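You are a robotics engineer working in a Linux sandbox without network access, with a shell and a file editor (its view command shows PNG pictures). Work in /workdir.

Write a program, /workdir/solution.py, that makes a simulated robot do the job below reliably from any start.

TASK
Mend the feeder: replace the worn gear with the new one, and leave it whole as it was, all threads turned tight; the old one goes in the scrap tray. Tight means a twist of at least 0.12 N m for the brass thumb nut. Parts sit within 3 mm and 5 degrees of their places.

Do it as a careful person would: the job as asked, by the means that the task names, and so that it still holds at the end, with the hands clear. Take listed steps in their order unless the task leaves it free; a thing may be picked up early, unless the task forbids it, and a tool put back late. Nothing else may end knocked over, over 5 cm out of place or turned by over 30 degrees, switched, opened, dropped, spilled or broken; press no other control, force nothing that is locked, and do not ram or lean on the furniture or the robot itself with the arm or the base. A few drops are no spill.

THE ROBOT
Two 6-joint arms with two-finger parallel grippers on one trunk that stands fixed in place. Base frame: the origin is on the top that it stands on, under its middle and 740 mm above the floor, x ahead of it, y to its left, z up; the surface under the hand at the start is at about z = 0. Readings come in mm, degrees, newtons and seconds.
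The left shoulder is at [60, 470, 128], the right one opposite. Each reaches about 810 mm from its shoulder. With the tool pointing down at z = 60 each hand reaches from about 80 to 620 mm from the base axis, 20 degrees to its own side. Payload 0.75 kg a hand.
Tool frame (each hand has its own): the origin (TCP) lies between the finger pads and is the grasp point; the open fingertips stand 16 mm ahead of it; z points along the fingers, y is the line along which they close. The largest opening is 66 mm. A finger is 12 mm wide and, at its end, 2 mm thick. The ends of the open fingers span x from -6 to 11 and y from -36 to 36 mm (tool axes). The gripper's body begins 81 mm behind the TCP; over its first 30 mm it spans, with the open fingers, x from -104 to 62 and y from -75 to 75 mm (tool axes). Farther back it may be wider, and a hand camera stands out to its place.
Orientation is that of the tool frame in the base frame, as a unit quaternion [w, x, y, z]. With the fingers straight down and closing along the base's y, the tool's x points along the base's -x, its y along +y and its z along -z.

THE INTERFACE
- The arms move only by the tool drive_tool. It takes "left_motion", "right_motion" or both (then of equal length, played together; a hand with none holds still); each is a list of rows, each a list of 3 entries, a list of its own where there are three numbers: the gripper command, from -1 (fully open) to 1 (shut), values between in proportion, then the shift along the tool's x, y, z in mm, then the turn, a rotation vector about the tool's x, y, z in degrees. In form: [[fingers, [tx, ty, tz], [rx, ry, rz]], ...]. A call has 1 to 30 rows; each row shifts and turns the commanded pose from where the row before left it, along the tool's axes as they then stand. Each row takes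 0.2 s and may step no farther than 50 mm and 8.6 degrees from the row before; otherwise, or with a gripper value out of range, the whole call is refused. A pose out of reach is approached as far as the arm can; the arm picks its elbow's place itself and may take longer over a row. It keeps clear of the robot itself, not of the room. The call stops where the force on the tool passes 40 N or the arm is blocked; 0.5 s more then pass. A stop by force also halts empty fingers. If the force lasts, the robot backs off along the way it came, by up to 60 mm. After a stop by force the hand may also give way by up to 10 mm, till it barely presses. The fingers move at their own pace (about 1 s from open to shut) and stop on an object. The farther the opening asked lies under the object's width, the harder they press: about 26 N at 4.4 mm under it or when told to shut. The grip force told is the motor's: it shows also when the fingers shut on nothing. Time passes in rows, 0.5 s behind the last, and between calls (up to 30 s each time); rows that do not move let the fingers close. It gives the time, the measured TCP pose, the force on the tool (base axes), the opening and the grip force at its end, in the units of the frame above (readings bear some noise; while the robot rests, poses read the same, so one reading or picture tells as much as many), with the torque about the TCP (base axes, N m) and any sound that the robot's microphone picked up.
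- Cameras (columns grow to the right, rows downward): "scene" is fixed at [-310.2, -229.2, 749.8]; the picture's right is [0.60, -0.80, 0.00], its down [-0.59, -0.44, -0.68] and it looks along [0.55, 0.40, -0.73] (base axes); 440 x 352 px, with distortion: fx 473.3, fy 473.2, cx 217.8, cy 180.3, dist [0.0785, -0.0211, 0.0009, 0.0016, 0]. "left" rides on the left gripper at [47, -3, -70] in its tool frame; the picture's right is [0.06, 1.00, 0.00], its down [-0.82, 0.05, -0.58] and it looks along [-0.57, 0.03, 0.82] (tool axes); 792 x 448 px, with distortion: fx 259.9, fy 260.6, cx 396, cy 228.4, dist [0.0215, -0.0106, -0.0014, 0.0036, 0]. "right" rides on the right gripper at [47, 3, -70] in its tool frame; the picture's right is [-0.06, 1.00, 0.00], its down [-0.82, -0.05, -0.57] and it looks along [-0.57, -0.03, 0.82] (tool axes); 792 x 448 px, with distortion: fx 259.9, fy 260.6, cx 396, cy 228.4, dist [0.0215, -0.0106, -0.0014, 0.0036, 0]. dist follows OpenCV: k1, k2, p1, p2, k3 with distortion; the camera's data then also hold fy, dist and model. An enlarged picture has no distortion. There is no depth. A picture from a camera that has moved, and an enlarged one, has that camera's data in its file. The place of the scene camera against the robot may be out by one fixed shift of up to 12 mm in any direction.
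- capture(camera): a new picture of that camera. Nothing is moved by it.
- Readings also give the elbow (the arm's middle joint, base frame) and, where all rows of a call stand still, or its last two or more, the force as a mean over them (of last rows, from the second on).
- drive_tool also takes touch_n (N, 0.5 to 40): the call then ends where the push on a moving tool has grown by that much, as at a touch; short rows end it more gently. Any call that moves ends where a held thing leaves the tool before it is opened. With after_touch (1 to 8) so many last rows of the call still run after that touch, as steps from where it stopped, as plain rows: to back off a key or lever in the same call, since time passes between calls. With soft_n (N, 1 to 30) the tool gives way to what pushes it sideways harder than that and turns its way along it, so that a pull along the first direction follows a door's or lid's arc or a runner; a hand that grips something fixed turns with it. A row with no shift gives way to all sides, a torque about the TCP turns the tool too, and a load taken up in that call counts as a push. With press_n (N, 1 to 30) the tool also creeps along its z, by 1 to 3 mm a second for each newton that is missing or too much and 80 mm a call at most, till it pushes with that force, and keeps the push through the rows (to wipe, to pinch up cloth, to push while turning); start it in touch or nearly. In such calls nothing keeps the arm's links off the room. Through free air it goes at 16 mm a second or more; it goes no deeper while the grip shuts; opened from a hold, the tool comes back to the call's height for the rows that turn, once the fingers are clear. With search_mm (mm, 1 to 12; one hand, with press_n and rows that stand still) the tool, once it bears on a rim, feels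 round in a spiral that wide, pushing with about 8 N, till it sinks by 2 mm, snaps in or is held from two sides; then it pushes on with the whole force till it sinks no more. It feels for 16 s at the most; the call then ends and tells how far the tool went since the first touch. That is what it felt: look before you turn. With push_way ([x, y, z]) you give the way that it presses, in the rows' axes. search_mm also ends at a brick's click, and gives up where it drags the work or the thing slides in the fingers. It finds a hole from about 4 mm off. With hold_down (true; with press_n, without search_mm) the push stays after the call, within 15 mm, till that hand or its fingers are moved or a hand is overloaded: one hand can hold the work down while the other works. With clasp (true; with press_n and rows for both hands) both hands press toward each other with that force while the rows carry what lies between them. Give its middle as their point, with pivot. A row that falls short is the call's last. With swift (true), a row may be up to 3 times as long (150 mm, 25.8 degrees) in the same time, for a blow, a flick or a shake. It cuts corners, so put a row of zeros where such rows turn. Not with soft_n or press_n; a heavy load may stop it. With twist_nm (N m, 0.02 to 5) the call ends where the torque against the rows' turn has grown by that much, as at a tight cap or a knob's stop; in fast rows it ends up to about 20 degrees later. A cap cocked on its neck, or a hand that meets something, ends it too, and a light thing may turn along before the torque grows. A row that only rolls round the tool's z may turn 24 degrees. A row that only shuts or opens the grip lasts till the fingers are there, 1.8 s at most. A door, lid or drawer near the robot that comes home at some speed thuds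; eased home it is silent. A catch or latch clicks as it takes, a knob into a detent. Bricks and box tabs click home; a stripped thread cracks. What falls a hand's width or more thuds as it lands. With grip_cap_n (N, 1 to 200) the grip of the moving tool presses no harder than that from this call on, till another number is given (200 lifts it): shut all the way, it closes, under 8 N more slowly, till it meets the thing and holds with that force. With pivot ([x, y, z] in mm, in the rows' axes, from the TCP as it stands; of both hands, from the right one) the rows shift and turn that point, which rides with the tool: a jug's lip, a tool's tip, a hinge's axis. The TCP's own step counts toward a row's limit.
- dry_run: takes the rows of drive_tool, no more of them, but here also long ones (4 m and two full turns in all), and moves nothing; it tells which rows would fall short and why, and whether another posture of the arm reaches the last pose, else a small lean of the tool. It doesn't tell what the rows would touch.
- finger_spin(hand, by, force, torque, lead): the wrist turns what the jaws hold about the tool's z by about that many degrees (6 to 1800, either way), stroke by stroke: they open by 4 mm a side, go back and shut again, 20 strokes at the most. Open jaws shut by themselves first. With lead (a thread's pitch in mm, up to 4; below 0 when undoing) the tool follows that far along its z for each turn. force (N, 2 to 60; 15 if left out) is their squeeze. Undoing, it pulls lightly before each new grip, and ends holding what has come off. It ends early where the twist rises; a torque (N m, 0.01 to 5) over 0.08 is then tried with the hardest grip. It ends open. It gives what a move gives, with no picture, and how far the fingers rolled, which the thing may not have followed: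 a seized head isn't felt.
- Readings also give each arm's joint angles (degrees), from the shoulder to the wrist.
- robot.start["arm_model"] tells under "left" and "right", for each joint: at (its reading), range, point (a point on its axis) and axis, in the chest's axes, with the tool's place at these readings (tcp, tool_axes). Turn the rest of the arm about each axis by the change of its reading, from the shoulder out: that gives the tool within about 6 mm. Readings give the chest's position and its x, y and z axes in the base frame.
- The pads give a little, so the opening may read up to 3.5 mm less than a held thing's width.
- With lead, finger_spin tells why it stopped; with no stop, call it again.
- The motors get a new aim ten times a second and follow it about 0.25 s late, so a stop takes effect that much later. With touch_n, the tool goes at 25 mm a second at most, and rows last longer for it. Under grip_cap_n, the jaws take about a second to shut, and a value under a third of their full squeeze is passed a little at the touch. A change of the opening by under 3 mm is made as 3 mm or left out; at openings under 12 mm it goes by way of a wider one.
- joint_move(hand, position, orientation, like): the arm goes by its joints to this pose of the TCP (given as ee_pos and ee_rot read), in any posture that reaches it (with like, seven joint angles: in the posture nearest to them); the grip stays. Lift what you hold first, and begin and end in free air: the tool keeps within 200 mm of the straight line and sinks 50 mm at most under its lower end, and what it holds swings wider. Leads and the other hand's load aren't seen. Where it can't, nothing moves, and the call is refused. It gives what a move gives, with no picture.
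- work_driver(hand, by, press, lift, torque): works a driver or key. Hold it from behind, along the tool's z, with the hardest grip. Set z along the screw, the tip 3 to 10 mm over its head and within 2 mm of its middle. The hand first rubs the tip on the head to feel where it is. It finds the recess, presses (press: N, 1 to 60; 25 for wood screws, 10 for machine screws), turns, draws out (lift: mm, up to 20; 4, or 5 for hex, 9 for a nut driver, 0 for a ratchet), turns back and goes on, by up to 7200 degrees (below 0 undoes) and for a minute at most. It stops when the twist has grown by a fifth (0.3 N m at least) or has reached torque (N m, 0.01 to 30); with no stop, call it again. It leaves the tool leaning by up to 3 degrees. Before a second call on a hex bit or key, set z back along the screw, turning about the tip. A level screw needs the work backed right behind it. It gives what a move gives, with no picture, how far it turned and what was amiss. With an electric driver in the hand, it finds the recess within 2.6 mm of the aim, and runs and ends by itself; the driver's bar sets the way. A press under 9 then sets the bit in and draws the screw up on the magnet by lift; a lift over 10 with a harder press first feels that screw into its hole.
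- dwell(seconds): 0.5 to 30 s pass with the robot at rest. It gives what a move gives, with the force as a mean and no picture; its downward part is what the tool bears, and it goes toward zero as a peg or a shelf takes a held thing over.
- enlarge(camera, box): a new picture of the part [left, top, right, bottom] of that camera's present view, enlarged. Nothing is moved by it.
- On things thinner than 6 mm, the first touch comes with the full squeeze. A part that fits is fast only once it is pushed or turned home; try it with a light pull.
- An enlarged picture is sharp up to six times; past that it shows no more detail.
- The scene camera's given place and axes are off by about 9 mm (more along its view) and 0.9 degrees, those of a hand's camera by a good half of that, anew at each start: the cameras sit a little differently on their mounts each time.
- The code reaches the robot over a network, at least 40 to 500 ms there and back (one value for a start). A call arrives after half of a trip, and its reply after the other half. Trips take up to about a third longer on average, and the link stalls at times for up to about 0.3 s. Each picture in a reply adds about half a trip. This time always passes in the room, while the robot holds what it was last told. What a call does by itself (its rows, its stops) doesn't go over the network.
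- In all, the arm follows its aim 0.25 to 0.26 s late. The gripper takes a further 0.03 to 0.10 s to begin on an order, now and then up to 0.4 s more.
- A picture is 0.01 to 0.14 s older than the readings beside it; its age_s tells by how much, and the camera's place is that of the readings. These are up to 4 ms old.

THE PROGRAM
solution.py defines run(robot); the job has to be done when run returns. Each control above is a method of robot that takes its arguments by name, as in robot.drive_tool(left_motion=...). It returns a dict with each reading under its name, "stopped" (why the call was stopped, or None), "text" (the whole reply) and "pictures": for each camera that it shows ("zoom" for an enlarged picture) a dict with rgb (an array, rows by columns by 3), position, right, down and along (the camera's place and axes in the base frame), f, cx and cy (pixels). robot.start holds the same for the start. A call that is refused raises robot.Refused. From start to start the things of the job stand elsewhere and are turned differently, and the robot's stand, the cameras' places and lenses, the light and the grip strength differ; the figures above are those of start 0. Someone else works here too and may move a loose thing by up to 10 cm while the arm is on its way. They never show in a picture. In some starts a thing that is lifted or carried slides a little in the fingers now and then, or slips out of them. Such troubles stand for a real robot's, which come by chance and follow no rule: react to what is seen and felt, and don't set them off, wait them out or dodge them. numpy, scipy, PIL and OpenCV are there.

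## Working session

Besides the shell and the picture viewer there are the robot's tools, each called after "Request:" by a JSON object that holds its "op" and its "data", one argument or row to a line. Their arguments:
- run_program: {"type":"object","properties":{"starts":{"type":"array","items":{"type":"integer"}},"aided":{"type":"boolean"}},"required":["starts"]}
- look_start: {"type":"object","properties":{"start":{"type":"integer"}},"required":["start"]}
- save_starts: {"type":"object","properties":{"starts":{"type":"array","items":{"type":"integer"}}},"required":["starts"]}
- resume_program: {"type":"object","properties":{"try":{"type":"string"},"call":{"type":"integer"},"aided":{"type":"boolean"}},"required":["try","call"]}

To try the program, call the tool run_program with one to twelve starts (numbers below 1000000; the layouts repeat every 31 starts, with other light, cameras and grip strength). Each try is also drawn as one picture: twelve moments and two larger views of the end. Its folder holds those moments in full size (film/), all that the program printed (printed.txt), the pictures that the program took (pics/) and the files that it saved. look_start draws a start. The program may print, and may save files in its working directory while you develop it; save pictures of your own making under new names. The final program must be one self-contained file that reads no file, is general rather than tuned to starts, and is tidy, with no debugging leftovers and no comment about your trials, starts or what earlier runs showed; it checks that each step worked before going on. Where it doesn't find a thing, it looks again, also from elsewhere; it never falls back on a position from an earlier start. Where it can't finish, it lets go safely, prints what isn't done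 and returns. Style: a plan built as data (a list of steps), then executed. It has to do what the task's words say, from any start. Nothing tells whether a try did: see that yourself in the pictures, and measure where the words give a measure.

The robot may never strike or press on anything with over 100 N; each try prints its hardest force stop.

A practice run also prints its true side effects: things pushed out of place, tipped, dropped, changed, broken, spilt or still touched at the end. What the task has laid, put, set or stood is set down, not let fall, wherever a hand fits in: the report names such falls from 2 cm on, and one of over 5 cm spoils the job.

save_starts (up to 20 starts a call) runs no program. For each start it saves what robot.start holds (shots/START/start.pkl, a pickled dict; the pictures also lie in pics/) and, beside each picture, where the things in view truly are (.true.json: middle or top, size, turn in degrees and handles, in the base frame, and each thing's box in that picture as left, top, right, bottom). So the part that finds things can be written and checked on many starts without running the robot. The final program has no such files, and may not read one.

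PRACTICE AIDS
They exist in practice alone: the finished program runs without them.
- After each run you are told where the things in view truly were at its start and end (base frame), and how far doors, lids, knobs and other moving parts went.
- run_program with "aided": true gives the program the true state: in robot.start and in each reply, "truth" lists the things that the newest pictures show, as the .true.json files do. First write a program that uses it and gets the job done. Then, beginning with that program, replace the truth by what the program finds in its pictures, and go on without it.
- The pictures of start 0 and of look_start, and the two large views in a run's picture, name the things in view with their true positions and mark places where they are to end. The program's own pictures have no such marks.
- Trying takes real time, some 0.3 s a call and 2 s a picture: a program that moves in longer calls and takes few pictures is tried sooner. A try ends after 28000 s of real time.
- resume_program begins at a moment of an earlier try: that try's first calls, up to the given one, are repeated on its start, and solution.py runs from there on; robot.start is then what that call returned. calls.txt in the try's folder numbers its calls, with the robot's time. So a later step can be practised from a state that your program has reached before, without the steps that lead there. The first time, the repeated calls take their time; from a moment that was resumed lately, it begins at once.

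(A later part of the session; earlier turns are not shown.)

```bash
cd /workdir; cat src/f_bench.py
```

```text
# ---------------------------------------------------------------- getting about and looking

TRAVEL = 165.0                      # height of the TCP on its ways
OVERVIEW = 300.0
OVERVIEW_PLACES = [(30, 250), (190, 290), (150, 100)]
PERCHES = [(x, y, 58) for x in (-26, 0, 26) for y in (-16, 16)] + [(x, 0, 86) for x in (-28, 0, 28)]
SLOPE = 0.36                        # how far a standing leaflet leans back for each mm of height


class Bench:
    """Both arms, the things on the table, and the ways between them."""

    def __init__(self, robot):
        self.arms = [Arm(robot, side) for side in ("left", "right")]
        self.things = {thing.name: thing for thing in make_things()}
        self.feeder, self.tray = self.things["feeder"], self.things["scrap tray"]
        for thing in self.things.values():
            if thing.seat is not None and thing.name != "new gear":
                thing.on, thing.local = self.feeder, thing.seat
        self.chart, self.shots, self.assemblies = Chart(), [], {}
        self.retries = 0                # of the present step; each looks from a little elsewhere
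        self.troubles = Trouble, robot.Refused, np.linalg.LinAlgError

    def placed(self):
        return [t for t in self.things.values() if t.local is not None and (t.on is not self.feeder or self.found)]

    @property
    def found(self):
        return self.feeder.local is not None

    # ---- ways

    def front(self, y):
        """The x of whatever stands on the table beyond the feeder, as the leaflet may."""
        return self.chart.front(y, self.feeder.pose[0, 3] + 85)

    def clearance(self, tool):
        """How far the hand's body stays from the table, the mast, the arms' bases, the feeder and the leaflet."""
        x, y, z = apply(tool, HAND).T
        posts = [(0, 0, 22, 1000), (0, 0, 52, 70)]
        posts += [(*arm.shoulder[:2], radius, top) for arm in self.arms for radius, top in ((125, 45), (80, 200))]
        gaps = [z + 15, x + SLOPE * z + 60]
        if self.found:
            gaps.append(self.front(y) + SLOPE * z - x)
            if tool[2, 3] < 60:
                gaps.append(np.full(len(x), self.assembly().distance(apply(inv(self.feeder.pose) @ tool, HAND))))
        gaps += [np.maximum(np.hypot(x - px, y - py) - radius, z - top) for px, py, radius, top in posts]
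        return float(np.min(gaps))

    def finger_room(self, thing, tool, opening):
        """How far the open fingers stay from all else on their last way to a loose thing."""
        points = np.vstack([apply(tool @ shift(z=-back), finger_points(opening)) for back in (0, 25, 50)])
        shapes = {self.feeder: self.assembly(), self.tray: TRAY_WALLS}
        return min(shapes.get(other, other.shape).distance(apply(inv(other.pose), points))
                   for other in self.placed() if other.on is None and other is not thing)

    def in_tray(self, thing):
        return thing.on is None and np.abs((inv(self.tray.pose) @ thing.centre)[:3, 3] / [48, 38, 22]).max() < 1

    def cost(self, arm, tool):
        """How awkward a pose is for an arm; infinite if it cannot come down to it from above."""
        joints = arm.posture(tool)
        if joints is None or arm.posture(shift(z=max(0, 140 - tool[2, 3])) @ tool) is None:
            return np.inf
        return 3 * max(0, 22 - self.clearance(tool)) + 0.05 * abs(joints[5]) + max(0, abs(joints[5]) - 150)

    def travel(self, arm, goal):
        """Up, across round the mast, and down to the goal; the other arm makes way first."""
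        for other in self.arms:
            if other is not arm and other.sign * other.pose[1, 3] < 370:
                self.go_home(other)
        self.cross(arm, goal)

    def cross(self, arm, goal):
        ends = [arm.above(T, TRAVEL - T[2, 3]) for T in (arm.pose, goal)]
        first, last = (T if arm.posture(plumb(T)) is None else plumb(T) for T in ends)
        middle = (first[:3, 3] + last[:3, 3]) / 2
        ways = [[]]
        for out in (170, 220):
            via = np.r_[max(middle[0], out), arm.sign * max(arm.sign * middle[1], 60), middle[2]]
            ways.append([frame(via, first[:3, :3]), frame(via, last[:3, :3])])
        routes = [[ends[0], first, *way, last, ends[1], goal] for way in ways]
        best = -np.inf, None
        for route in routes:
            try:
                path = arm.line(route, 35)
            except Trouble:
                continue
            x, y, _ = np.vstack([apply(arm.forward(joints + arm.bias)[0], HAND) for joints in path]).T
            gap = np.hypot(x, y).min() - 22
            best = max(best, (min(gap, 12) - 0.01 * len(path), route), key=lambda option: option[0])
        if best[1] is None:
            raise Trouble("a place is out of reach")
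        arm.move(*best[1], speed=35)

    def go_home(self, arm):
        self.cross(arm, shift(200, 400 * arm.sign, OVERVIEW) @ DOWN)

    def unfold(self, arm):
        """Rise over the leaflet, leaning the tool outward where the reach is short, and go home."""
        pose = arm.pose
        outward = unit(np.cross(pose[:3, 3] - arm.shoulder, [0, 0, 1]))
        raised = [shift(*pose[:2, 3], max(pose[2, 3], OVERVIEW)) @ turn(*(outward * angle)) @ frame(rot=pose[:3, :3])
                  for angle in range(0, 60, 5)]
        arm.move(next((goal for goal in raised if arm.posture(goal) is not None), pose))
        arm.move(shift(200, 400 * arm.sign, OVERVIEW) @ DOWN)

    def hidden(self, eye, point):
        """How many of eight points round a point beside the feeder are hidden by it."""
        if not self.found or point[2] > 30:
            return 0
        eye, *points = apply(inv(self.feeder.pose), [eye[:3, 3], *(point + np.c_[circle(12, n=8), np.full(8, 8)])])
        return (self.assembly().hit(eye, points - eye)[0] < 1).sum()

    def watch(self, arm, point, height):
        """Go where the hand's camera sees this point from that much above it."""
        options = []
        height += 8 * self.retries
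        for yaw in range(12 * self.retries % 30, 360, 30):
            for back in (0.2, 0.35, 0.5, 0.7):
                tool = shift(*point) @ turn(z=yaw) @ shift(-back * (height + 70) + 47, 0, height) @ DOWN
                options.append((self.cost(arm, tool) + 40 * back + 10 * self.hidden(tool @ arm.camera, point), tool))
        cost, tool = min(options, key=lambda option: option[0])
        if np.isfinite(cost):
            self.travel(arm, tool)
        return np.isfinite(cost)

    def nearest_arm(self, pose):
        return min(self.arms, key=lambda arm: norm(pose[:2, 3] - arm.shoulder[:2]))

    # ---- looking

    def assembly(self):
        """The feeder with the parts that are on it, as one shape."""
        parts = tuple(thing for thing in self.things.values() if thing.on is self.feeder)
        if parts not in self.assemblies:
            self.assemblies[parts] = joined([(FEEDER, np.eye(4))] + [(part.shape, part.seat) for part in parts])
        return self.assemblies[parts]

    def scenery(self, shot, leave_out=()):
        """The fingers and the known things as (shape, pose) in a shot's frame; the hollow tray is a backdrop."""
        world, tool = inv(shot.eye), inv(shot.arm.camera)
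        scenery = [(shot.fingers, tool)]
        for thing in self.placed():
            if thing not in leave_out and thing.on is shot.arm:
                scenery.append((thing.shape, tool @ thing.local))
            elif thing not in leave_out and thing.on not in self.arms:
                scenery.append((thing.shape, world @ thing.pose @ shift(z=-26 * (thing is self.tray))))
        return scenery

    def search_feeder(self, shot, guess, slack):
        """The feeder's pose in a shot, from a guess that may be off by slack (mm) and by several degrees."""
        parts = [thing for thing in self.things.values() if thing.on is self.feeder]
        others, deck = self.scenery(shot, [self.feeder, *parts]), shift(z=60)
        best, middles = (guess, 0.0), [guess]
        for tilts in ([(0, 0)], circle(4, n=4), circle(8, n=8)):
            guesses = [middle @ deck @ turn(x, y, yaw) @ inv(deck)
                       for middle in middles for x, y in tilts for yaw in range(-8, 9, 4)]
            fit = shot.view.locate(self.assembly(), guesses, slack, [10, 10, 10, 5, 5, 8], others, deck, 3)
            best = max(best, fit, key=lambda fit: fit[1])
            if best[1] > 0.7:
                break
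            middles = [guess, frame(best[0][:3, 3], guess[:3, :3])]
        return best[0]

    def look_at_feeder(self, arm, slack=0.0):
        """Measure where the feeder stands; it may be off by slack (mm)."""
        feeder, was = self.feeder, self.feeder.local
        shot = Shot.of(arm, apply(was, FEEDER.corners), slack + 3)
        seen = inv(arm.eye) @ level(was, 0)
        if slack:
            seen = self.search_feeder(shot, seen, slack)
            feeder.local = arm.eye @ seen
        seen, share, covariance = shot.view.fit(FEEDER, seen, [5, 5, 3, 1.5, 1.5, 3], self.scenery(shot, [feeder]),
                                                about=shift(z=60))
        DEBUG("  feeder", slack, share, twist(inv(was) @ arm.eye @ seen), "at", (arm.eye @ seen)[:3, 3], KEEP(shot, feeder, seen))
        feeder.local = was
        if share < (0.55 if slack else 0.72):
            if slack:
                raise Lost(feeder)
            return self.look_at_feeder(arm, 20)
        learn_bias(arm, seen, covariance)
        feeder.local = arm.eye @ seen
        return shot

    def look_at(self, arm, thing, slack, shot=None):
        """Measure where a thing stands; it may be off by slack (mm)."""
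        if thing is self.feeder:
            return self.look_at_feeder(arm, slack)
        shot = shot or Shot.of(arm, apply(thing.pose, thing.shape.corners), slack + 3)
        angles = np.linspace(-0.5, 0.5, 5) * slack if thing.period or 20 < lean(thing.pose) < 160 else [0]
        about = inv(thing.pose) @ shift(*thing.centre[:3, 3])
        guesses = [inv(arm.eye) @ thing.pose @ about @ turn(z=angle) @ inv(about) for angle in angles]
        terms = [5, 5, 5, 1, 1, 5], self.scenery(shot, [thing]), about
        seen, share, _ = sharpen(shot.view, thing.shape, shot.view.locate(thing.shape, guesses, slack, *terms), *terms)
        DEBUG("  " + thing.name, slack, share, twist(inv(thing.pose) @ arm.eye @ seen), "at", (arm.eye @ seen)[:3, 3], KEEP(shot, thing, seen))
        if share < (0.6 if slack > 10 else 0.4):
            raise Lost(thing)
        if not thing.period:
            seen = seen @ turn(z=-heading(inv(thing.pose) @ arm.eye @ seen))
        thing.put(thing.on, arm.eye @ seen)
        return shot

    def look_in_hand(self, arm):
        """Measure how the held thing sits between the fingers."""
        thing = arm.held
        shot = Shot.of(arm, apply(thing.pose, thing.shape.corners), 6)
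        pads = inv(thing.local) @ shift(z=12)
        guess, spread, others = inv(arm.camera) @ thing.local, [2, 0.4, 2, 0.7, 3, 0.7], self.scenery(shot, [thing])
        guess = recede(guess, thing, -thing.farther)
        fit = shot.view.fit(thing.shape, guess, spread, others, (20, 12, 8, 5, 3, 2.5), about=pads)
        if fit[1] < 0.7:
            guesses = [guess @ pads @ turn(y=angle) @ inv(pads) for angle in range(-20, 21, 5)]
            fit = max(fit, shot.view.locate(thing.shape, guesses, 6, spread, others, pads), key=lambda fit: fit[1])
        seen, share, _ = sharpen(shot.view, thing.shape, fit, spread, others, pads)
        if not thing.period:
            seen = seen @ turn(z=-heading(inv(guess) @ seen))
        seen = recede(seen, thing, thing.farther)
        DEBUG("  in hand", thing.name, share, twist(shift(z=-12) @ arm.camera @ seen @ pads), KEEP(shot, thing, seen))
        if share > 0.35:
            thing.local = arm.camera @ seen
        return share > 0.35

    def overlook(self, offset=(0, 0)):
        """Take pictures of the whole work area from above."""
        self.shots = []
        for arm in self.arms:
            for x, y in np.add(OVERVIEW_PLACES, offset):
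                self.travel(arm, shift(x, y * arm.sign, OVERVIEW) @ DOWN)
                if not arm.held and arm.asked < WIDEST:
                    arm.grip(WIDEST)
                self.shots.append(Shot(arm, [198, 0, 594, 224]))
                DEBUG("  overview", KEEP(self.shots[-1], None, None))
            arm.table_tint = np.median([shot.table_tint() for shot in self.shots if shot.arm is arm], 0)

    def match(self, shot, thing, spot, slack, rest, tilt=3):
        """How well a picture shows the thing lying so near a spot, how much of its outline agrees, and its pose."""
        shape = self.assembly() if thing is self.feeder else thing.shape
        others = self.scenery(shot, [thing] + [part for part in self.things.values() if part.on is thing])
        view, about = shot.view, inv(rest.pose) @ shift(*rest.centre)
        period = 360 if rest.angle % 180 else thing.period
        yaws = np.arange(0, period or 1, 12 if thing.period else 20)
        for slack in (slack, 0.15 * thing.radius + 2):
            guesses = [inv(shot.eye) @ shift(*spot) @ turn(z=yaw) @ rest.pose for yaw in yaws]
            seen, share, _ = view.locate(shape, guesses, slack, [10, 10, 10, tilt, tilt, 8], others, about, 1)
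            spot = shot.ground(view.project(apply(seen, thing.middle)), spot[2] + rest.centre[2]) - rest.centre
            yaws = heading(shot.eye @ seen @ inv(rest.pose)) + np.array([-6, 0, 6] if period else [0])
        shown, whole = (view.outline(shape, seen, hiding)[3].sum() for hiding in (others, ()))
        seen_part = view.inside(view.project(apply(seen, shape.corners))).mean() * min(1, 1.5 * shown / (whole + 1))
        return share * seen_part ** 0.5, (2 * share - 1) * shown, shot.eye @ seen

    def likeliest(self, thing, matches):
        """The poses of the best matches; those beyond the bare table, where the leaflet stands, come last."""
        poses = []
        for score, _, pose in sorted(matches, key=lambda match: -match[0]):
            if score > 0.55 and (thing is self.feeder or all(apart(pose, better) > 25 for better in poses)):
                DEBUG("  sighting", thing.name, score, pose[:3, 3], heading(pose), lean(pose))
                poses.append(pose)
        return sorted(poses[:5], key=lambda pose: self.found and pose[0, 3] > self.front(pose[1, 3]))

    def sightings(self, thing, rests):
        """Poses in which the overview pictures may show a thing."""
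        known = [other for other in self.placed() if other not in (thing, self.tray)]
        matches = []
        for shot in self.shots:
            eye = shot.eye[:3, 3]
            for x, y, z in shot.spots(thing)[:3 if thing.colour else 20]:
                sight = unit([x, y, z] - eye)
                hidden = any(norm(np.cross(other.centre[:3, 3] - eye, sight)) < min(other.radius + 6, 30) for other in known)
                if not (hidden and thing.seat is not None) and -90 < x < 420 and abs(y) < 480:
                    matches += [self.match(shot, thing, (x, y, 0), 0.7 * thing.radius + 4, rest) for rest in rests]
            shot.view.coarse.clear()
        return self.likeliest(thing, matches)

    def sightings_on_feeder(self, thing):
        """Poses in which a part may lie loose on top of the feeder."""
        thing.local = None
        arm = self.nearest_arm(self.feeder.pose)
        if not self.watch(arm, self.feeder.centre[:3, 3], 170):
            return []
        shot = self.look_at_feeder(arm, 25)
        return self.likeliest(thing, [self.match(shot, thing, spot, 18, rest, 12)
                                      for spot in apply(self.feeder.pose, PERCHES) for rest in thing.distinct])

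    def identify(self, arm, thing, slack):
        """Tell how a loose thing lies; it may be off by slack (mm)."""
        shot = Shot.of(arm, [thing.centre[:3, 3]], thing.radius + slack)
        matches = [self.match(shot, thing, thing.spot, slack, rest, 12 if thing.spot[2] > 30 else 3) for rest in thing.distinct]
        score, _, pose = max(matches, key=lambda match: (match[0] > 0.55, match[1]))
        DEBUG("  identify", thing.name, np.array([m[:2] for m in matches]).T.ravel(), pose[:3, 3], lean(pose), KEEP(shot, thing, inv(arm.eye) @ pose))
        if score <= 0.55:
            raise Lost(thing)
        thing.put(None, thing.trued(pose))
        self.look_at(arm, thing, 3, shot)

    def confirm(self, thing, pose):
        """Go and look from two distances whether the thing lies about there; a drawing of it does not agree."""
        thing.put(None, pose)
        arm = self.nearest_arm(pose)
        try:
            if not self.watch(arm, thing.centre[:3, 3], 150):
                return False
            self.look_at_feeder(arm, 40) if thing is self.feeder else self.identify(arm, thing, 36)
            if thing.seat is None:
                return True
            before, ceiling = thing.centre, 100 if apart(thing.centre, self.feeder.pose) < 70 else 20
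            if not (-10 < thing.spot[2] < ceiling + 6 and self.watch(arm, before[:3, 3], 100)):
                return False
            shot = self.look_at(arm, thing, 10)
        except Lost:
            return False
        agrees = norm((thing.centre - before)[:3, 3]) < 8 and -10 < thing.spot[2] < ceiling
        if thing.mark:
            thing.put(None, arm.eye @ right_way_up(shot.view, thing, inv(arm.eye) @ thing.pose))
        return agrees

    def on_its_peg(self, thing):
        """Go and look whether a part that was last known over its peg is on it."""
        if thing.seat is None or thing.local is None or apart(thing.pose, self.feeder.pose @ thing.seat) > 12:
            return False
        arm, seat = self.nearest_arm(thing.pose), self.feeder.pose @ thing.seat
        thing.on, thing.local = None, None
        if not self.watch(arm, seat[:3, 3], 90):
            return False
        self.look_at_feeder(arm, 25)
        thing.on, thing.local = self.feeder, thing.seat
        try:
            self.look_at(arm, thing, 12)
        except Lost:
            return False
        return apart(thing.local, thing.seat) < 4

    def find(self, thing, fresh=True):
        """Look for a thing all over the work area, and again from other places."""
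        if self.on_its_peg(thing):
            return
        searches = [lambda: self.sightings(thing, thing.rests[:1])]
        if thing.seat is not None:
            searches += [lambda: self.sightings(thing, thing.distinct[1:]), lambda: self.sightings_on_feeder(thing)]
        for offset in ((0, 0), (40, -40), (-30, 40)):
            thing.on, thing.local = None, None
            if fresh or any(offset):
                self.overlook(offset)
            if any(self.confirm(thing, pose) for search in searches for pose in search()):
                return self.redraw_chart(self.shots)
        thing.local = None
        raise Trouble(f"the {thing.name} cannot be found")

    def redraw_chart(self, shots):
        for shot in shots:
            self.chart.note(shot, self.scenery(shot))

    def room_for(self, thing, poses):
        """For each pose on the table, how far the bare top reaches round the held thing and the open fingers."""
        taken = [apply(other.pose, np.vstack([other.shape.points[::7], other.middle + np.c_[circle(24), np.zeros(32)]]))
                 for other in self.placed() if other.on is None]
        hand = apply(thing.stance @ inv(thing.local), np.vstack([rim(-9, 9, -24, 24, 0), HAND]))
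        footprint = np.vstack([apply(thing.stance, thing.shape.points), hand[hand[:, 2] < 35]])
        room, gaps = self.chart.room(np.vstack(taken)), np.inf
        for point in np.unique(np.round(footprint[:, :2] / 3), axis=0) * 3:
            gaps = np.minimum(gaps, room[self.chart.cells(poses[:, :2, :2] @ point + poses[:, :2, 3])])
        return gaps

    def free_place(self, thing, arms):
        """A bare place on the table for the held thing, where all these arms reach it."""
        grid = [point for point in self.chart.points[::3, ::3].reshape(-1, 3)
                if all(190 < norm(point[:2] - arm.shoulder[:2]) < 545 for arm in arms)]
        poses = np.array([frame(point, spin[:3, :3]) for spin in (turn(z=yaw) for yaw in range(0, 360, 30)) for point in grid])
        gaps = self.room_for(thing, poses)
        poses, gaps = poses[gaps > 5], gaps[gaps > 5]
        distances = np.linalg.norm(poses[:, :3, 3] - self.feeder.pose[:3, 3], axis=1)
        awkward = 2 * (20 - gaps).clip(0) + (115 - distances).clip(0) + 0.04 * distances
        awkward += 0.15 * (110 - poses[:, 0, 3]).clip(0)                 # the table's edge is near there
        least, best = np.inf, None
        for index in np.argsort(awkward):
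            tool = poses[index] @ thing.stance @ inv(thing.local)
            if awkward[index] < least and self.clearance(tool) > 5:
                cost = awkward[index] + self.cost(thing.on, tool)
                least, best = (cost, poses[index]) if cost < least else (least, best)
        if best is None:
            raise Trouble(f"there is no free place for the {thing.name}")
        DEBUG("  place", thing.name, least, best[:2, 3], heading(best))
        return best
```

```bash
cd /workdir; cat src/g_job.py
```

```text
# ---------------------------------------------------------------- the steps of the job

THREAD = 5.5                        # turns, and mm, from a nut's seat to the end of its thread
NUT_OPENING = 29.5
TIGHT = 0.12 + 0.08                 # N m as read: the twist asked for and the wrist's own friction
FIRM = 0.28                         # N m as read: where the tightening stops
ASIDES = [(0, 0)] * 3 + [(0.8, 0), (-0.8, 0), (0, 0), (0, 0.7), (0, -0.7), (1.5, 0), (-1.5, 0)]


class Job(Bench):

    def calibrate(self):
        """Learn where each camera sits on its hand and how much the joints stick."""
        for arm in self.arms:
            self.unfold(arm)
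        for arm in self.arms:
            for yaw in (0, -60, 60, 120):
                self.travel(arm, shift(150, 170 * arm.sign, OVERVIEW) @ turn(z=yaw * arm.sign) @ DOWN)
                if calibrate_camera(arm):
                    break
            else:
                raise Trouble(f"the {arm.side} camera does not show the fingers")
            arm.measure_friction()

    def survey(self):
        """Find the feeder, the tray, the new gear and the bare parts of the table."""
        if not self.found:
            self.find(self.feeder)
        for arm in self.arms:
            if self.watch(arm, self.feeder.centre[:3, 3], 130):
                self.look_at_feeder(arm, 50)
        self.redraw_chart(self.shots)
        self.find(self.tray, fresh=False)
        self.find(self.things["new gear"], fresh=False)

    # ---- taking up and setting down

    def close_in(self, arm, goal, **tolerances):
        if norm(arm.settle(goal, **tolerances)[:3]) > 8:
            raise Trouble(f"something is in the {arm.side} hand's way")

    def approach(self, arm, target, goal):
        """Come to 20 mm short of goal(), measuring the target's place on the way."""
        self.travel(arm, arm.short_of(goal(), 60))
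        self.look_at(arm, target, 25)
        arm.move(arm.short_of(goal(), 24), speed=8)
        self.close_in(arm, arm.short_of(goal(), 20), across=1.5, along=4, tries=3)
        self.look_at(arm, target, 0 if target is self.feeder else 6)

    def best_grip(self, arm, thing):
        """The least awkward way for an arm to take a thing, as (cost, grip, opening, release)."""
        pose, seated = thing.pose, thing.on is self.feeder
        rest, options = thing.rest_in(pose), []
        for grip in thing.grips(pose) if rest.angle == 0 else ():
            later = self.cost(arm, self.feeder.pose @ thing.seat @ grip) if thing.period else 0
            options.append((min(later, 300), grip, thing.pinch + (12 if seated else 16), None))
        for grip, release in () if seated else thing.makeshifts(rest):
            options.append((100 + min(lean(release @ inv(grip)), 150) + 0.3 * lean(pose @ grip @ DOWN), grip, rest.width + 11, release))
        best = np.inf, None, None, None
        for cost, grip, opening, release in sorted(options, key=lambda option: option[0]):
            tool = pose @ grip
            if cost < best[0]:
                cost += self.cost(arm, tool) + 50 * sum(
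                    abs(tool[:3, 1] @ failed[:3, 1]) > 0.77 and lean(inv(tool) @ failed) < 10
                    for failed in thing.failed_grips if apart(tool, failed) < 20)
            if cost < best[0] and not seated:
                cost += 25 * max(0, 7 - self.finger_room(thing, tool, opening))
            if cost < best[0]:
                best = cost, grip, opening, release
        return best

    def take(self, arm, thing):
        """Grip a thing where it is and lift it clear."""
        seated = thing.on is self.feeder
        cost, grip, opening, release = self.best_grip(arm, thing)
        goal = lambda: (thing.pose if seated else thing.trued(thing.pose)) @ grip
        DEBUG("  grip cost", cost, "slant", lean(goal() @ DOWN), "rest", thing.rest_in(thing.pose).angle, "to", release is not None and lean(release @ inv(grip)), "room", self.finger_room(thing, goal(), opening))
        thing.failed_grips.append(goal())
        arm.grip(opening)
        self.approach(arm, thing.on or thing, goal)
        self.close_in(arm, goal() @ shift(z=-17), across=1.2, along=4, tries=4)
        arm.move(goal(), speed=4)
        miss = arm.settle(goal(), across=1.0, along=1.5)
        DEBUG("  take", thing.name, miss, arm.push)
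        if norm(miss[:2]) > (2.5 if release is None else 4.5) or abs(miss[2]) > 4:
            raise Trouble(f"the fingers do not get round the {thing.name}")
        arm.grip(0)
        DEBUG("  opening", arm.opening)
        if arm.opening < EMPTY or release is None and abs(arm.opening - thing.pinch) > 2.5:
            raise Lost(thing, "is not between the fingers")
        self.note_held(arm, thing, goal(), grip, release)
        arm.rise(thing.peg + 8 if seated else 6, speed=3)
        self.lift_off(arm)

    def note_held(self, arm, thing, goal, grip, release=None):
        """Reckon how a thing sits in fingers that were meant to shut at the goal."""
        if not thing.period and release is None:
            grip = thing.grip @ shift(*(grip[:3, :3].T @ (grip - thing.grip)[:3, 3]))
        x, _, z = (inv(arm.pose) @ goal)[:3, 3]
        thing.on, thing.local, arm.held = arm, shift(x, 0, z) @ inv(grip), thing
        thing.release, thing.farther, thing.failed_grips = release, 0.0, []

    def lift_off(self, arm):
        arm.move(arm.short_of(arm.pose, 20 if arm.held.release is None else 50), speed=8)
        if arm.held.release is None and not self.look_in_hand(arm):
            raise Trouble(f"the {arm.held.name} does not sit well in the fingers")

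    def let_go(self, arm, on, opening):
        """Open the fingers, draw them off and see where the thing stays."""
        thing = arm.held
        arm.ease()
        thing.put(on, thing.pose)
        arm.grip(opening)
        arm.move(arm.pose @ shift(z=-22), speed=5)
        if on:
            self.look_at_feeder(arm)
        if thing.release is None:
            self.look_at(arm, thing, 5)
        elif not self.confirm(thing, thing.pose):
            raise Lost(thing)

    def set_down(self, arm, place):
        """Stand the held thing on what is at this place."""
        thing = arm.held
        if thing.release is None:
            self.look_in_hand(arm)
        goal = place @ thing.stance @ inv(thing.local)
        arm.move(shift(z=14) @ goal, speed=10)
        arm.settle(shift(z=8) @ goal, across=3, along=4, tries=2)
        if not arm.lower(arm.pose[2, 3] - goal[2, 3] + 15):
            raise Trouble(f"nothing bears the {thing.name}")
        DEBUG("  down", thing.name, thing.spot, lean(thing.pose))
        self.let_go(arm, None, arm.opening + 16)

    def park(self, arm, arms):
        """Stand the held thing on a bare part of the table, after a fresh look at it."""
        thing = arm.held
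        for _ in range(4):
            place = self.free_place(thing, arms)
            tool = place @ thing.stance @ inv(thing.local)
            self.travel(arm, arm.above(plumb(tool), 70))
            shot = Shot.of(arm, apply(place @ thing.stance, thing.shape.corners), 30)
            self.redraw_chart([shot])
            DEBUG("  room", self.room_for(thing, place[None])[0], KEEP(shot, None, None))
            if self.room_for(thing, place[None])[0] > 0:
                return self.set_down(arm, place)
        raise Trouble(f"there is no free place for the {thing.name}")

    def hold(self, thing, target):
        """Get a thing upright into a hand that reaches the target with it, by way of the table if need be."""
        fitness = {arm: self.reach(arm, thing, target) for arm in self.arms}
        able = [arm for arm in self.arms if np.isfinite(fitness[arm])]
        if not able:
            raise Trouble(f"no arm reaches the place for the {thing.name}")
        for _ in range(6):
            if thing.on is self.feeder and thing.shape is NUT:
                self.unscrew(thing)
            elif thing.on not in self.arms:
                costs = {arm: self.best_grip(arm, thing)[0] + min(fitness[arm], 1000) for arm in self.arms}
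                arm = min(costs, key=lambda arm: costs[arm] + 0.2 * norm(thing.pose[:2, 3] - arm.shoulder[:2]))
                if not np.isfinite(costs[arm]):
                    raise Trouble(f"no arm reaches the {thing.name}")
                self.take(arm, thing)
            if thing.on in able and thing.release is None:
                return thing.on
            self.park(thing.on, [thing.on] if thing.on in able else self.arms)
        raise Trouble(f"the {thing.name} cannot be got into the right hand")

    def reach(self, arm, thing, pose):
        return min(self.cost(arm, pose @ grip) for grip in thing.grips(pose))

    def set_aside(self, thing):
        if thing.on is not None or apart(thing.centre, self.feeder.pose) < 75:
            arm = self.hold(thing, self.feeder.pose @ thing.seat)
            self.park(arm, [arm])

    def scrap(self, thing):
        floor = lambda: level(self.tray.pose, 4)
        if not self.in_tray(thing):
            arm = self.hold(thing, floor())
            spin = min(range(0, 360, 30), key=lambda spin: self.cost(arm, floor() @ turn(z=spin) @ inv(thing.local)))
            self.travel(arm, arm.above(floor() @ turn(z=spin) @ inv(thing.local), 130))
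            self.look_at(arm, self.tray, 25)
            arm.move(shift(z=45) @ floor() @ turn(z=spin) @ inv(thing.local), speed=20)
            self.set_down(arm, floor() @ turn(z=spin))
            self.look_at(arm, self.tray, 5)
        if not self.in_tray(thing):
            raise Trouble(f"the {thing.name} is not in the tray")

    # ---- putting parts on their pegs

    def offset(self, thing, spin=0):
        """How far a part is from its seat."""
        return twist(inv(self.feeder.pose @ thing.seat @ turn(z=spin)) @ thing.pose)

    def over_seat(self, thing, spin, height):
        """The pose of the hand that holds a part so high over its seat."""
        return self.feeder.pose @ thing.seat @ turn(z=spin) @ shift(z=height) @ inv(thing.local)

    def touch_peg(self, arm, spin, aside):
        """Aim the held part's bore at its peg and lower it lightly. Gives its height over the seat."""
        thing = arm.held
        self.look_in_hand(arm)
        bore = thing.local[:3, 3]
        goal = lambda: self.over_seat(thing, spin, thing.peg + 3) @ shift(*aside)
        arm.move(shift(z=1.5) @ goal(), speed=4)
        for _ in range(3):
            arm.settle(goal(), bore, across=0.45, along=1.5, tilt=0.8, tries=6)
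            self.look_at_feeder(arm)
            miss = arm.gap(goal() @ shift(*bore), arm.pose @ shift(*bore))
            DEBUG("  aim", aside, miss)
            if norm(miss[:2]) < 0.6 and miss[2] > -2.5:
                break
        if not arm.lower(self.offset(thing)[2] - thing.peg + 4, force=4, step=1.5):
            arm.lower(max(12, thing.peg + 2), force=6)
        self.look_at_feeder(arm)
        self.look_in_hand(arm)
        DEBUG("  landed", self.offset(thing, spin), arm.push, TRUTH(arm))
        return self.offset(thing)[2]

    def rests_on_peg(self, arm):
        """The peg's height tells the held part's distance from the camera better than its size does."""
        thing = arm.held
        seen = inv(arm.eye) @ thing.pose
        slope = (arm.eye @ recede(seen, thing, 1) - thing.pose)[2, 3]
        farther = np.clip(thing.farther + (thing.peg - self.offset(thing)[2]) / slope, -4, 4)
        thing.put(arm, arm.eye @ recede(seen, thing, farther - thing.farther))
        thing.farther = farther
        DEBUG("  felt", farther, self.offset(thing))

    def fit(self, thing):
        """Slide a part down its peg and leave it on its seat."""
        if thing.on is not self.feeder or not self.sits_home(thing):
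            arm = self.hold(thing, self.feeder.pose @ thing.seat)
            spin = min(range(0, 360, thing.period or 180),
                       key=lambda spin: self.cost(arm, self.over_seat(thing, spin, 0)) + 0.2 * spin * bool(thing.period))
            self.approach(arm, self.feeder, lambda: self.over_seat(thing, spin, thing.peg))
            for aside in ASIDES:
                height = self.touch_peg(arm, spin, aside)
                if height < 3 and norm(self.offset(thing)[:2]) < 3:
                    break
                if height > thing.peg - 3.5:
                    self.rests_on_peg(arm)
                arm.ease()
                arm.rise(thing.peg + 4 - height, speed=3)
            else:
                raise Trouble(f"the {thing.name} does not go onto its peg")
            self.let_go(arm, self.feeder, thing.pinch + 12)
            if not self.sits_home(thing):
                raise Trouble(f"the {thing.name} does not sit in its place")
        thing.local = thing.seat

    def sits_home(self, thing):
        off = inv(thing.seat) @ thing.local
        DEBUG("  seated", twist(off))
        askew = abs(wrap(heading(off), thing.period)) if thing.period else 0
        return norm(off[:3, 3]) < (2.2 if thing.period else 3) and lean(off) < 4 and askew < 4

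    # ---- the nuts

    def sector(self, arm, nut):
        """The widest turn of the hand round a stud, as the headings at its anticlockwise and clockwise ends."""
        stud = (self.feeder.pose @ nut.seat)[:3, 3]
        natural = np.degrees(np.arctan2(*(stud - arm.shoulder)[1::-1]))
        best = run = []
        for yaw in natural + np.arange(-150, 151, 10):
            tool = shift(*stud) @ turn(z=yaw) @ nut.grip
            x, y, _ = apply(tool, HAND).T
            run = run + [yaw] if np.hypot(x, y).min() > min(40, norm(stud[:2]) - 82) else []
            best = max(best, run, key=len)
        return best[-1], best[0]

    def set_height(self, nut, height):
        nut.on, nut.local = self.feeder, nut.seat @ shift(z=np.clip(height, 0, THREAD))

    def gauge(self, arm, nut):
        """See where the feeder stands and how high a nut is on its stud."""
        reckoned = nut.local
        self.look_at(arm, nut, 5, self.look_at_feeder(arm))
        off, nut.local = self.offset(nut), reckoned
        DEBUG("  nut at", off, "reckoned", self.offset(nut)[2], TRUTH(arm))
        if norm(off[:2]) > 3:
            raise Lost(nut, "is not on its stud")
        if abs(off[2] - self.offset(nut)[2]) > 1.2:
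            self.set_height(nut, off[2])
        return off[2]

    def wrench_pose(self, nut, yaw):
        """The hand on a nut, with the fingertips high enough to pass the cover's knob."""
        return shift(*nut.pose[:3, 3]) @ shift(z=max(0, 2.5 - self.offset(nut)[2])) @ turn(z=yaw) @ nut.grip

    def reach_nut(self, arm, nut, yaw):
        """Bring the open fingers round a nut on its stud."""
        arm.grip(NUT_OPENING)
        self.approach(arm, self.feeder, lambda: self.wrench_pose(nut, yaw))
        self.close_in(arm, shift(z=15) @ self.wrench_pose(nut, yaw), across=1.2, along=4, tries=4)
        arm.move(self.wrench_pose(nut, yaw), speed=4)

    def grip_nut(self, arm, nut, yaw):
        self.gauge(arm, nut)
        if apart(arm.pose, self.wrench_pose(nut, yaw)) > 6:
            raise Trouble(f"the fingers have left the {nut.name}")
        miss = arm.settle(self.wrench_pose(nut, yaw), across=0.7, along=1.5, tilt=0.9, tries=7)
        arm.grip(0)
        DEBUG("  grip", miss, arm.opening)
        if abs(arm.opening - nut.pinch) > 2.5:
            raise Trouble(f"the fingers missed the {nut.name}")

    def turn_back(self, arm, wrist):
        """Let go of a nut and roll the wrist back to this reading for the next stroke."""
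        arm.grip(NUT_OPENING)
        for _ in range(4):
            if (inv(self.feeder.pose) @ arm.pose)[2, 3] - FINGERTIP < 94:
                arm.rise(2)
        arm.roll(arm.sign * (arm.joints[5] - wrist))

    def caught(self, arm):
        """Pull lightly at the held nut to learn whether the thread holds it."""
        nut, height, pushes = arm.held, arm.pose[2, 3], [0.0]
        for _ in range(16):
            arm.nod(-1.5)
            pushes.append(arm.push)
            DEBUG("    pull", arm.pose[2, 3] - height, arm.push)
            if arm.pose[2, 3] > height + 3.5 or np.mean(pushes[-2:]) < -9:
                break
        self.look_at_feeder(arm)
        self.look_in_hand(arm)
        DEBUG("  pulled", self.offset(nut), arm.push, TRUTH(arm))
        arm.ease()
        return self.offset(nut)[2] < nut.peg + 0.7

    def unscrew(self, nut):
        """Turn a nut off its stud and lift it clear."""
        if nut.on is not self.feeder:
            return
        arm = self.nearest_arm(nut.pose)
        last, first = self.sector(arm, nut)
        self.reach_nut(arm, nut, first)
        for _ in range(int((THREAD + 3) * 360 / (last - first))):
            self.grip_nut(arm, nut, first)
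            wrist = arm.joints[5]
            arm.roll(first - last)
            height = self.offset(nut)[2] + (last - first) / 360
            self.set_height(nut, height)
            if height > THREAD + 0.15:
                self.note_held(arm, nut, self.wrench_pose(nut, last), nut.grip)
                if not self.caught(arm):
                    arm.rise(8, speed=4)
                    return self.lift_off(arm)
                self.set_height(nut, THREAD)
            self.turn_back(arm, wrist)
        raise Trouble(f"the {nut.name} does not come off")

    def start_nut(self, nut):
        """Set a nut on its stud and turn it until the thread holds it."""
        arm = self.hold(nut, self.feeder.pose @ nut.seat)
        first, last = self.sector(arm, nut)
        spin = first - heading(self.feeder.pose)
        self.approach(arm, self.feeder, lambda: self.over_seat(nut, spin, nut.peg))
        for aside in ASIDES:
            self.touch_peg(arm, spin, aside)
            if norm(self.offset(nut)[:2]) > 1.3:
                self.rests_on_peg(arm)
                arm.ease()
                arm.rise(4, speed=3)
                continue
            wrist = arm.joints[5]
            arm.roll(first - last, 12)
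            if self.caught(arm):
                self.set_height(nut, THREAD - (first - last) / 360)
                return self.turn_back(arm, wrist)
            arm.rise(3, speed=3)
            arm.roll(last - first)
        raise Trouble(f"the {nut.name} does not catch its thread")

    def wrench(self, arm):
        """Turn on in small steps. Gives the greatest twist that was read."""
        greatest = 0.0
        for _ in range(14):
            arm.roll(2)
            DEBUG("    tight", arm.joints[5], arm.torque)
            greatest = max(greatest, -arm.torque)
            if greatest > FIRM:
                break
        return greatest

    def screw_down(self, nut):
        """Run a nut down its stud and turn it tight."""
        if nut.on is not self.feeder:
            self.start_nut(nut)
        arm = min(self.arms, key=lambda arm: apart(arm.pose, nut.pose))
        if apart(arm.pose, nut.pose) > 5 or arm.pose[2, 3] > nut.pose[2, 3] + 30:
            arm = self.nearest_arm(nut.pose)
            self.reach_nut(arm, nut, self.sector(arm, nut)[0])
        first, last = self.sector(arm, nut)
        sweep = first - last - 30
        for _ in range(int((THREAD + 3) * 360 / sweep)):
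            self.grip_nut(arm, nut, first)
            height, wrist = self.offset(nut)[2], arm.joints[5]
            stopped = arm.roll(sweep, 24 if height > sweep / 360 + 0.6 else 8, twist_nm=0.08)
            tight = stopped and self.wrench(arm) > TIGHT
            self.set_height(nut, height - abs(arm.joints[5] - wrist) / 360)
            DEBUG("  stroke", abs(arm.joints[5] - wrist), arm.torque, arm.push, self.offset(nut)[2])
            if tight:
                arm.grip(NUT_OPENING)
                arm.rise(16, speed=5)
                if self.gauge(arm, nut) > 1.5:
                    raise Trouble(f"the {nut.name} sticks before it is down")
                return self.set_height(nut, 0)
            self.turn_back(arm, wrist)
        self.unscrew(nut)
        raise Trouble(f"the {nut.name} does not get tight")

    # ---- carrying out the plan

    def withdraw(self):
        for arm in self.arms:
            self.go_home(arm)

    def back_off(self, arm):
        """Get a hand out of whatever it is in. It keeps what it holds, but for a nut on its stud."""
        thing = arm.held
        if thing and thing.shape is NUT and self.found and norm(self.offset(thing)[:2]) < 2 and \
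                self.offset(thing)[2] < thing.peg:
            self.set_height(thing, THREAD)
            arm.held = None
        if arm.held is None:
            arm.grip(min(WIDEST, arm.opening + 8) if arm.asked == 0 else arm.asked)
        if arm.pose[2, 3] < TRAVEL - 10:
            arm.move(arm.short_of(arm.pose, 35), speed=4)

    def carry_out(self, action, *names):
        """Do one step, looking for what gets lost and trying again. Gives the last trouble if it fails."""
        trouble, lost = None, []
        for self.retries in range(6):
            try:
                for arm in self.arms if trouble else ():
                    self.back_off(arm)
                while lost:
                    self.find(lost[-1])
                    lost.pop()
                return action(self, *(self.things[name] for name in names))
            except self.troubles as error:
                print(f"Trouble: {error}.")
                trouble = error
                if isinstance(error, Lost) and error.thing not in lost:
                    lost.append(error.thing)
        return trouble

    def give_up(self):
        """Set down what the hands hold and draw them clear, as far as that can be done."""
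        for arm in self.arms:
            for action in (self.back_off, lambda arm: arm.held and self.park(arm, [arm]), self.go_home):
                try:
                    action(arm)
                except self.troubles as error:
                    print(f"Trouble: {error}.")


PLAN = [
    (Job.calibrate,),
    (Job.survey,),
    (Job.unscrew, "first nut"),
    (Job.set_aside, "first nut"),
    (Job.unscrew, "second nut"),
    (Job.set_aside, "second nut"),
    (Job.set_aside, "cover"),
    (Job.set_aside, "lever"),
    (Job.scrap, "worn gear"),
    (Job.fit, "new gear"),
    (Job.fit, "lever"),
    (Job.fit, "cover"),
    (Job.start_nut, "first nut"),
    (Job.screw_down, "first nut"),
    (Job.start_nut, "second nut"),
    (Job.screw_down, "second nut"),
    (Job.withdraw,),
]


def run(robot):
    job = Job(robot)
    for index, step in enumerate(PLAN):
        if job.carry_out(*step):
            job.give_up()
            print("Not done:", "; ".join(" ".join([action.__name__, *names]) for action, *names in PLAN[index:]))
            return
    print("The feeder is mended.")
```

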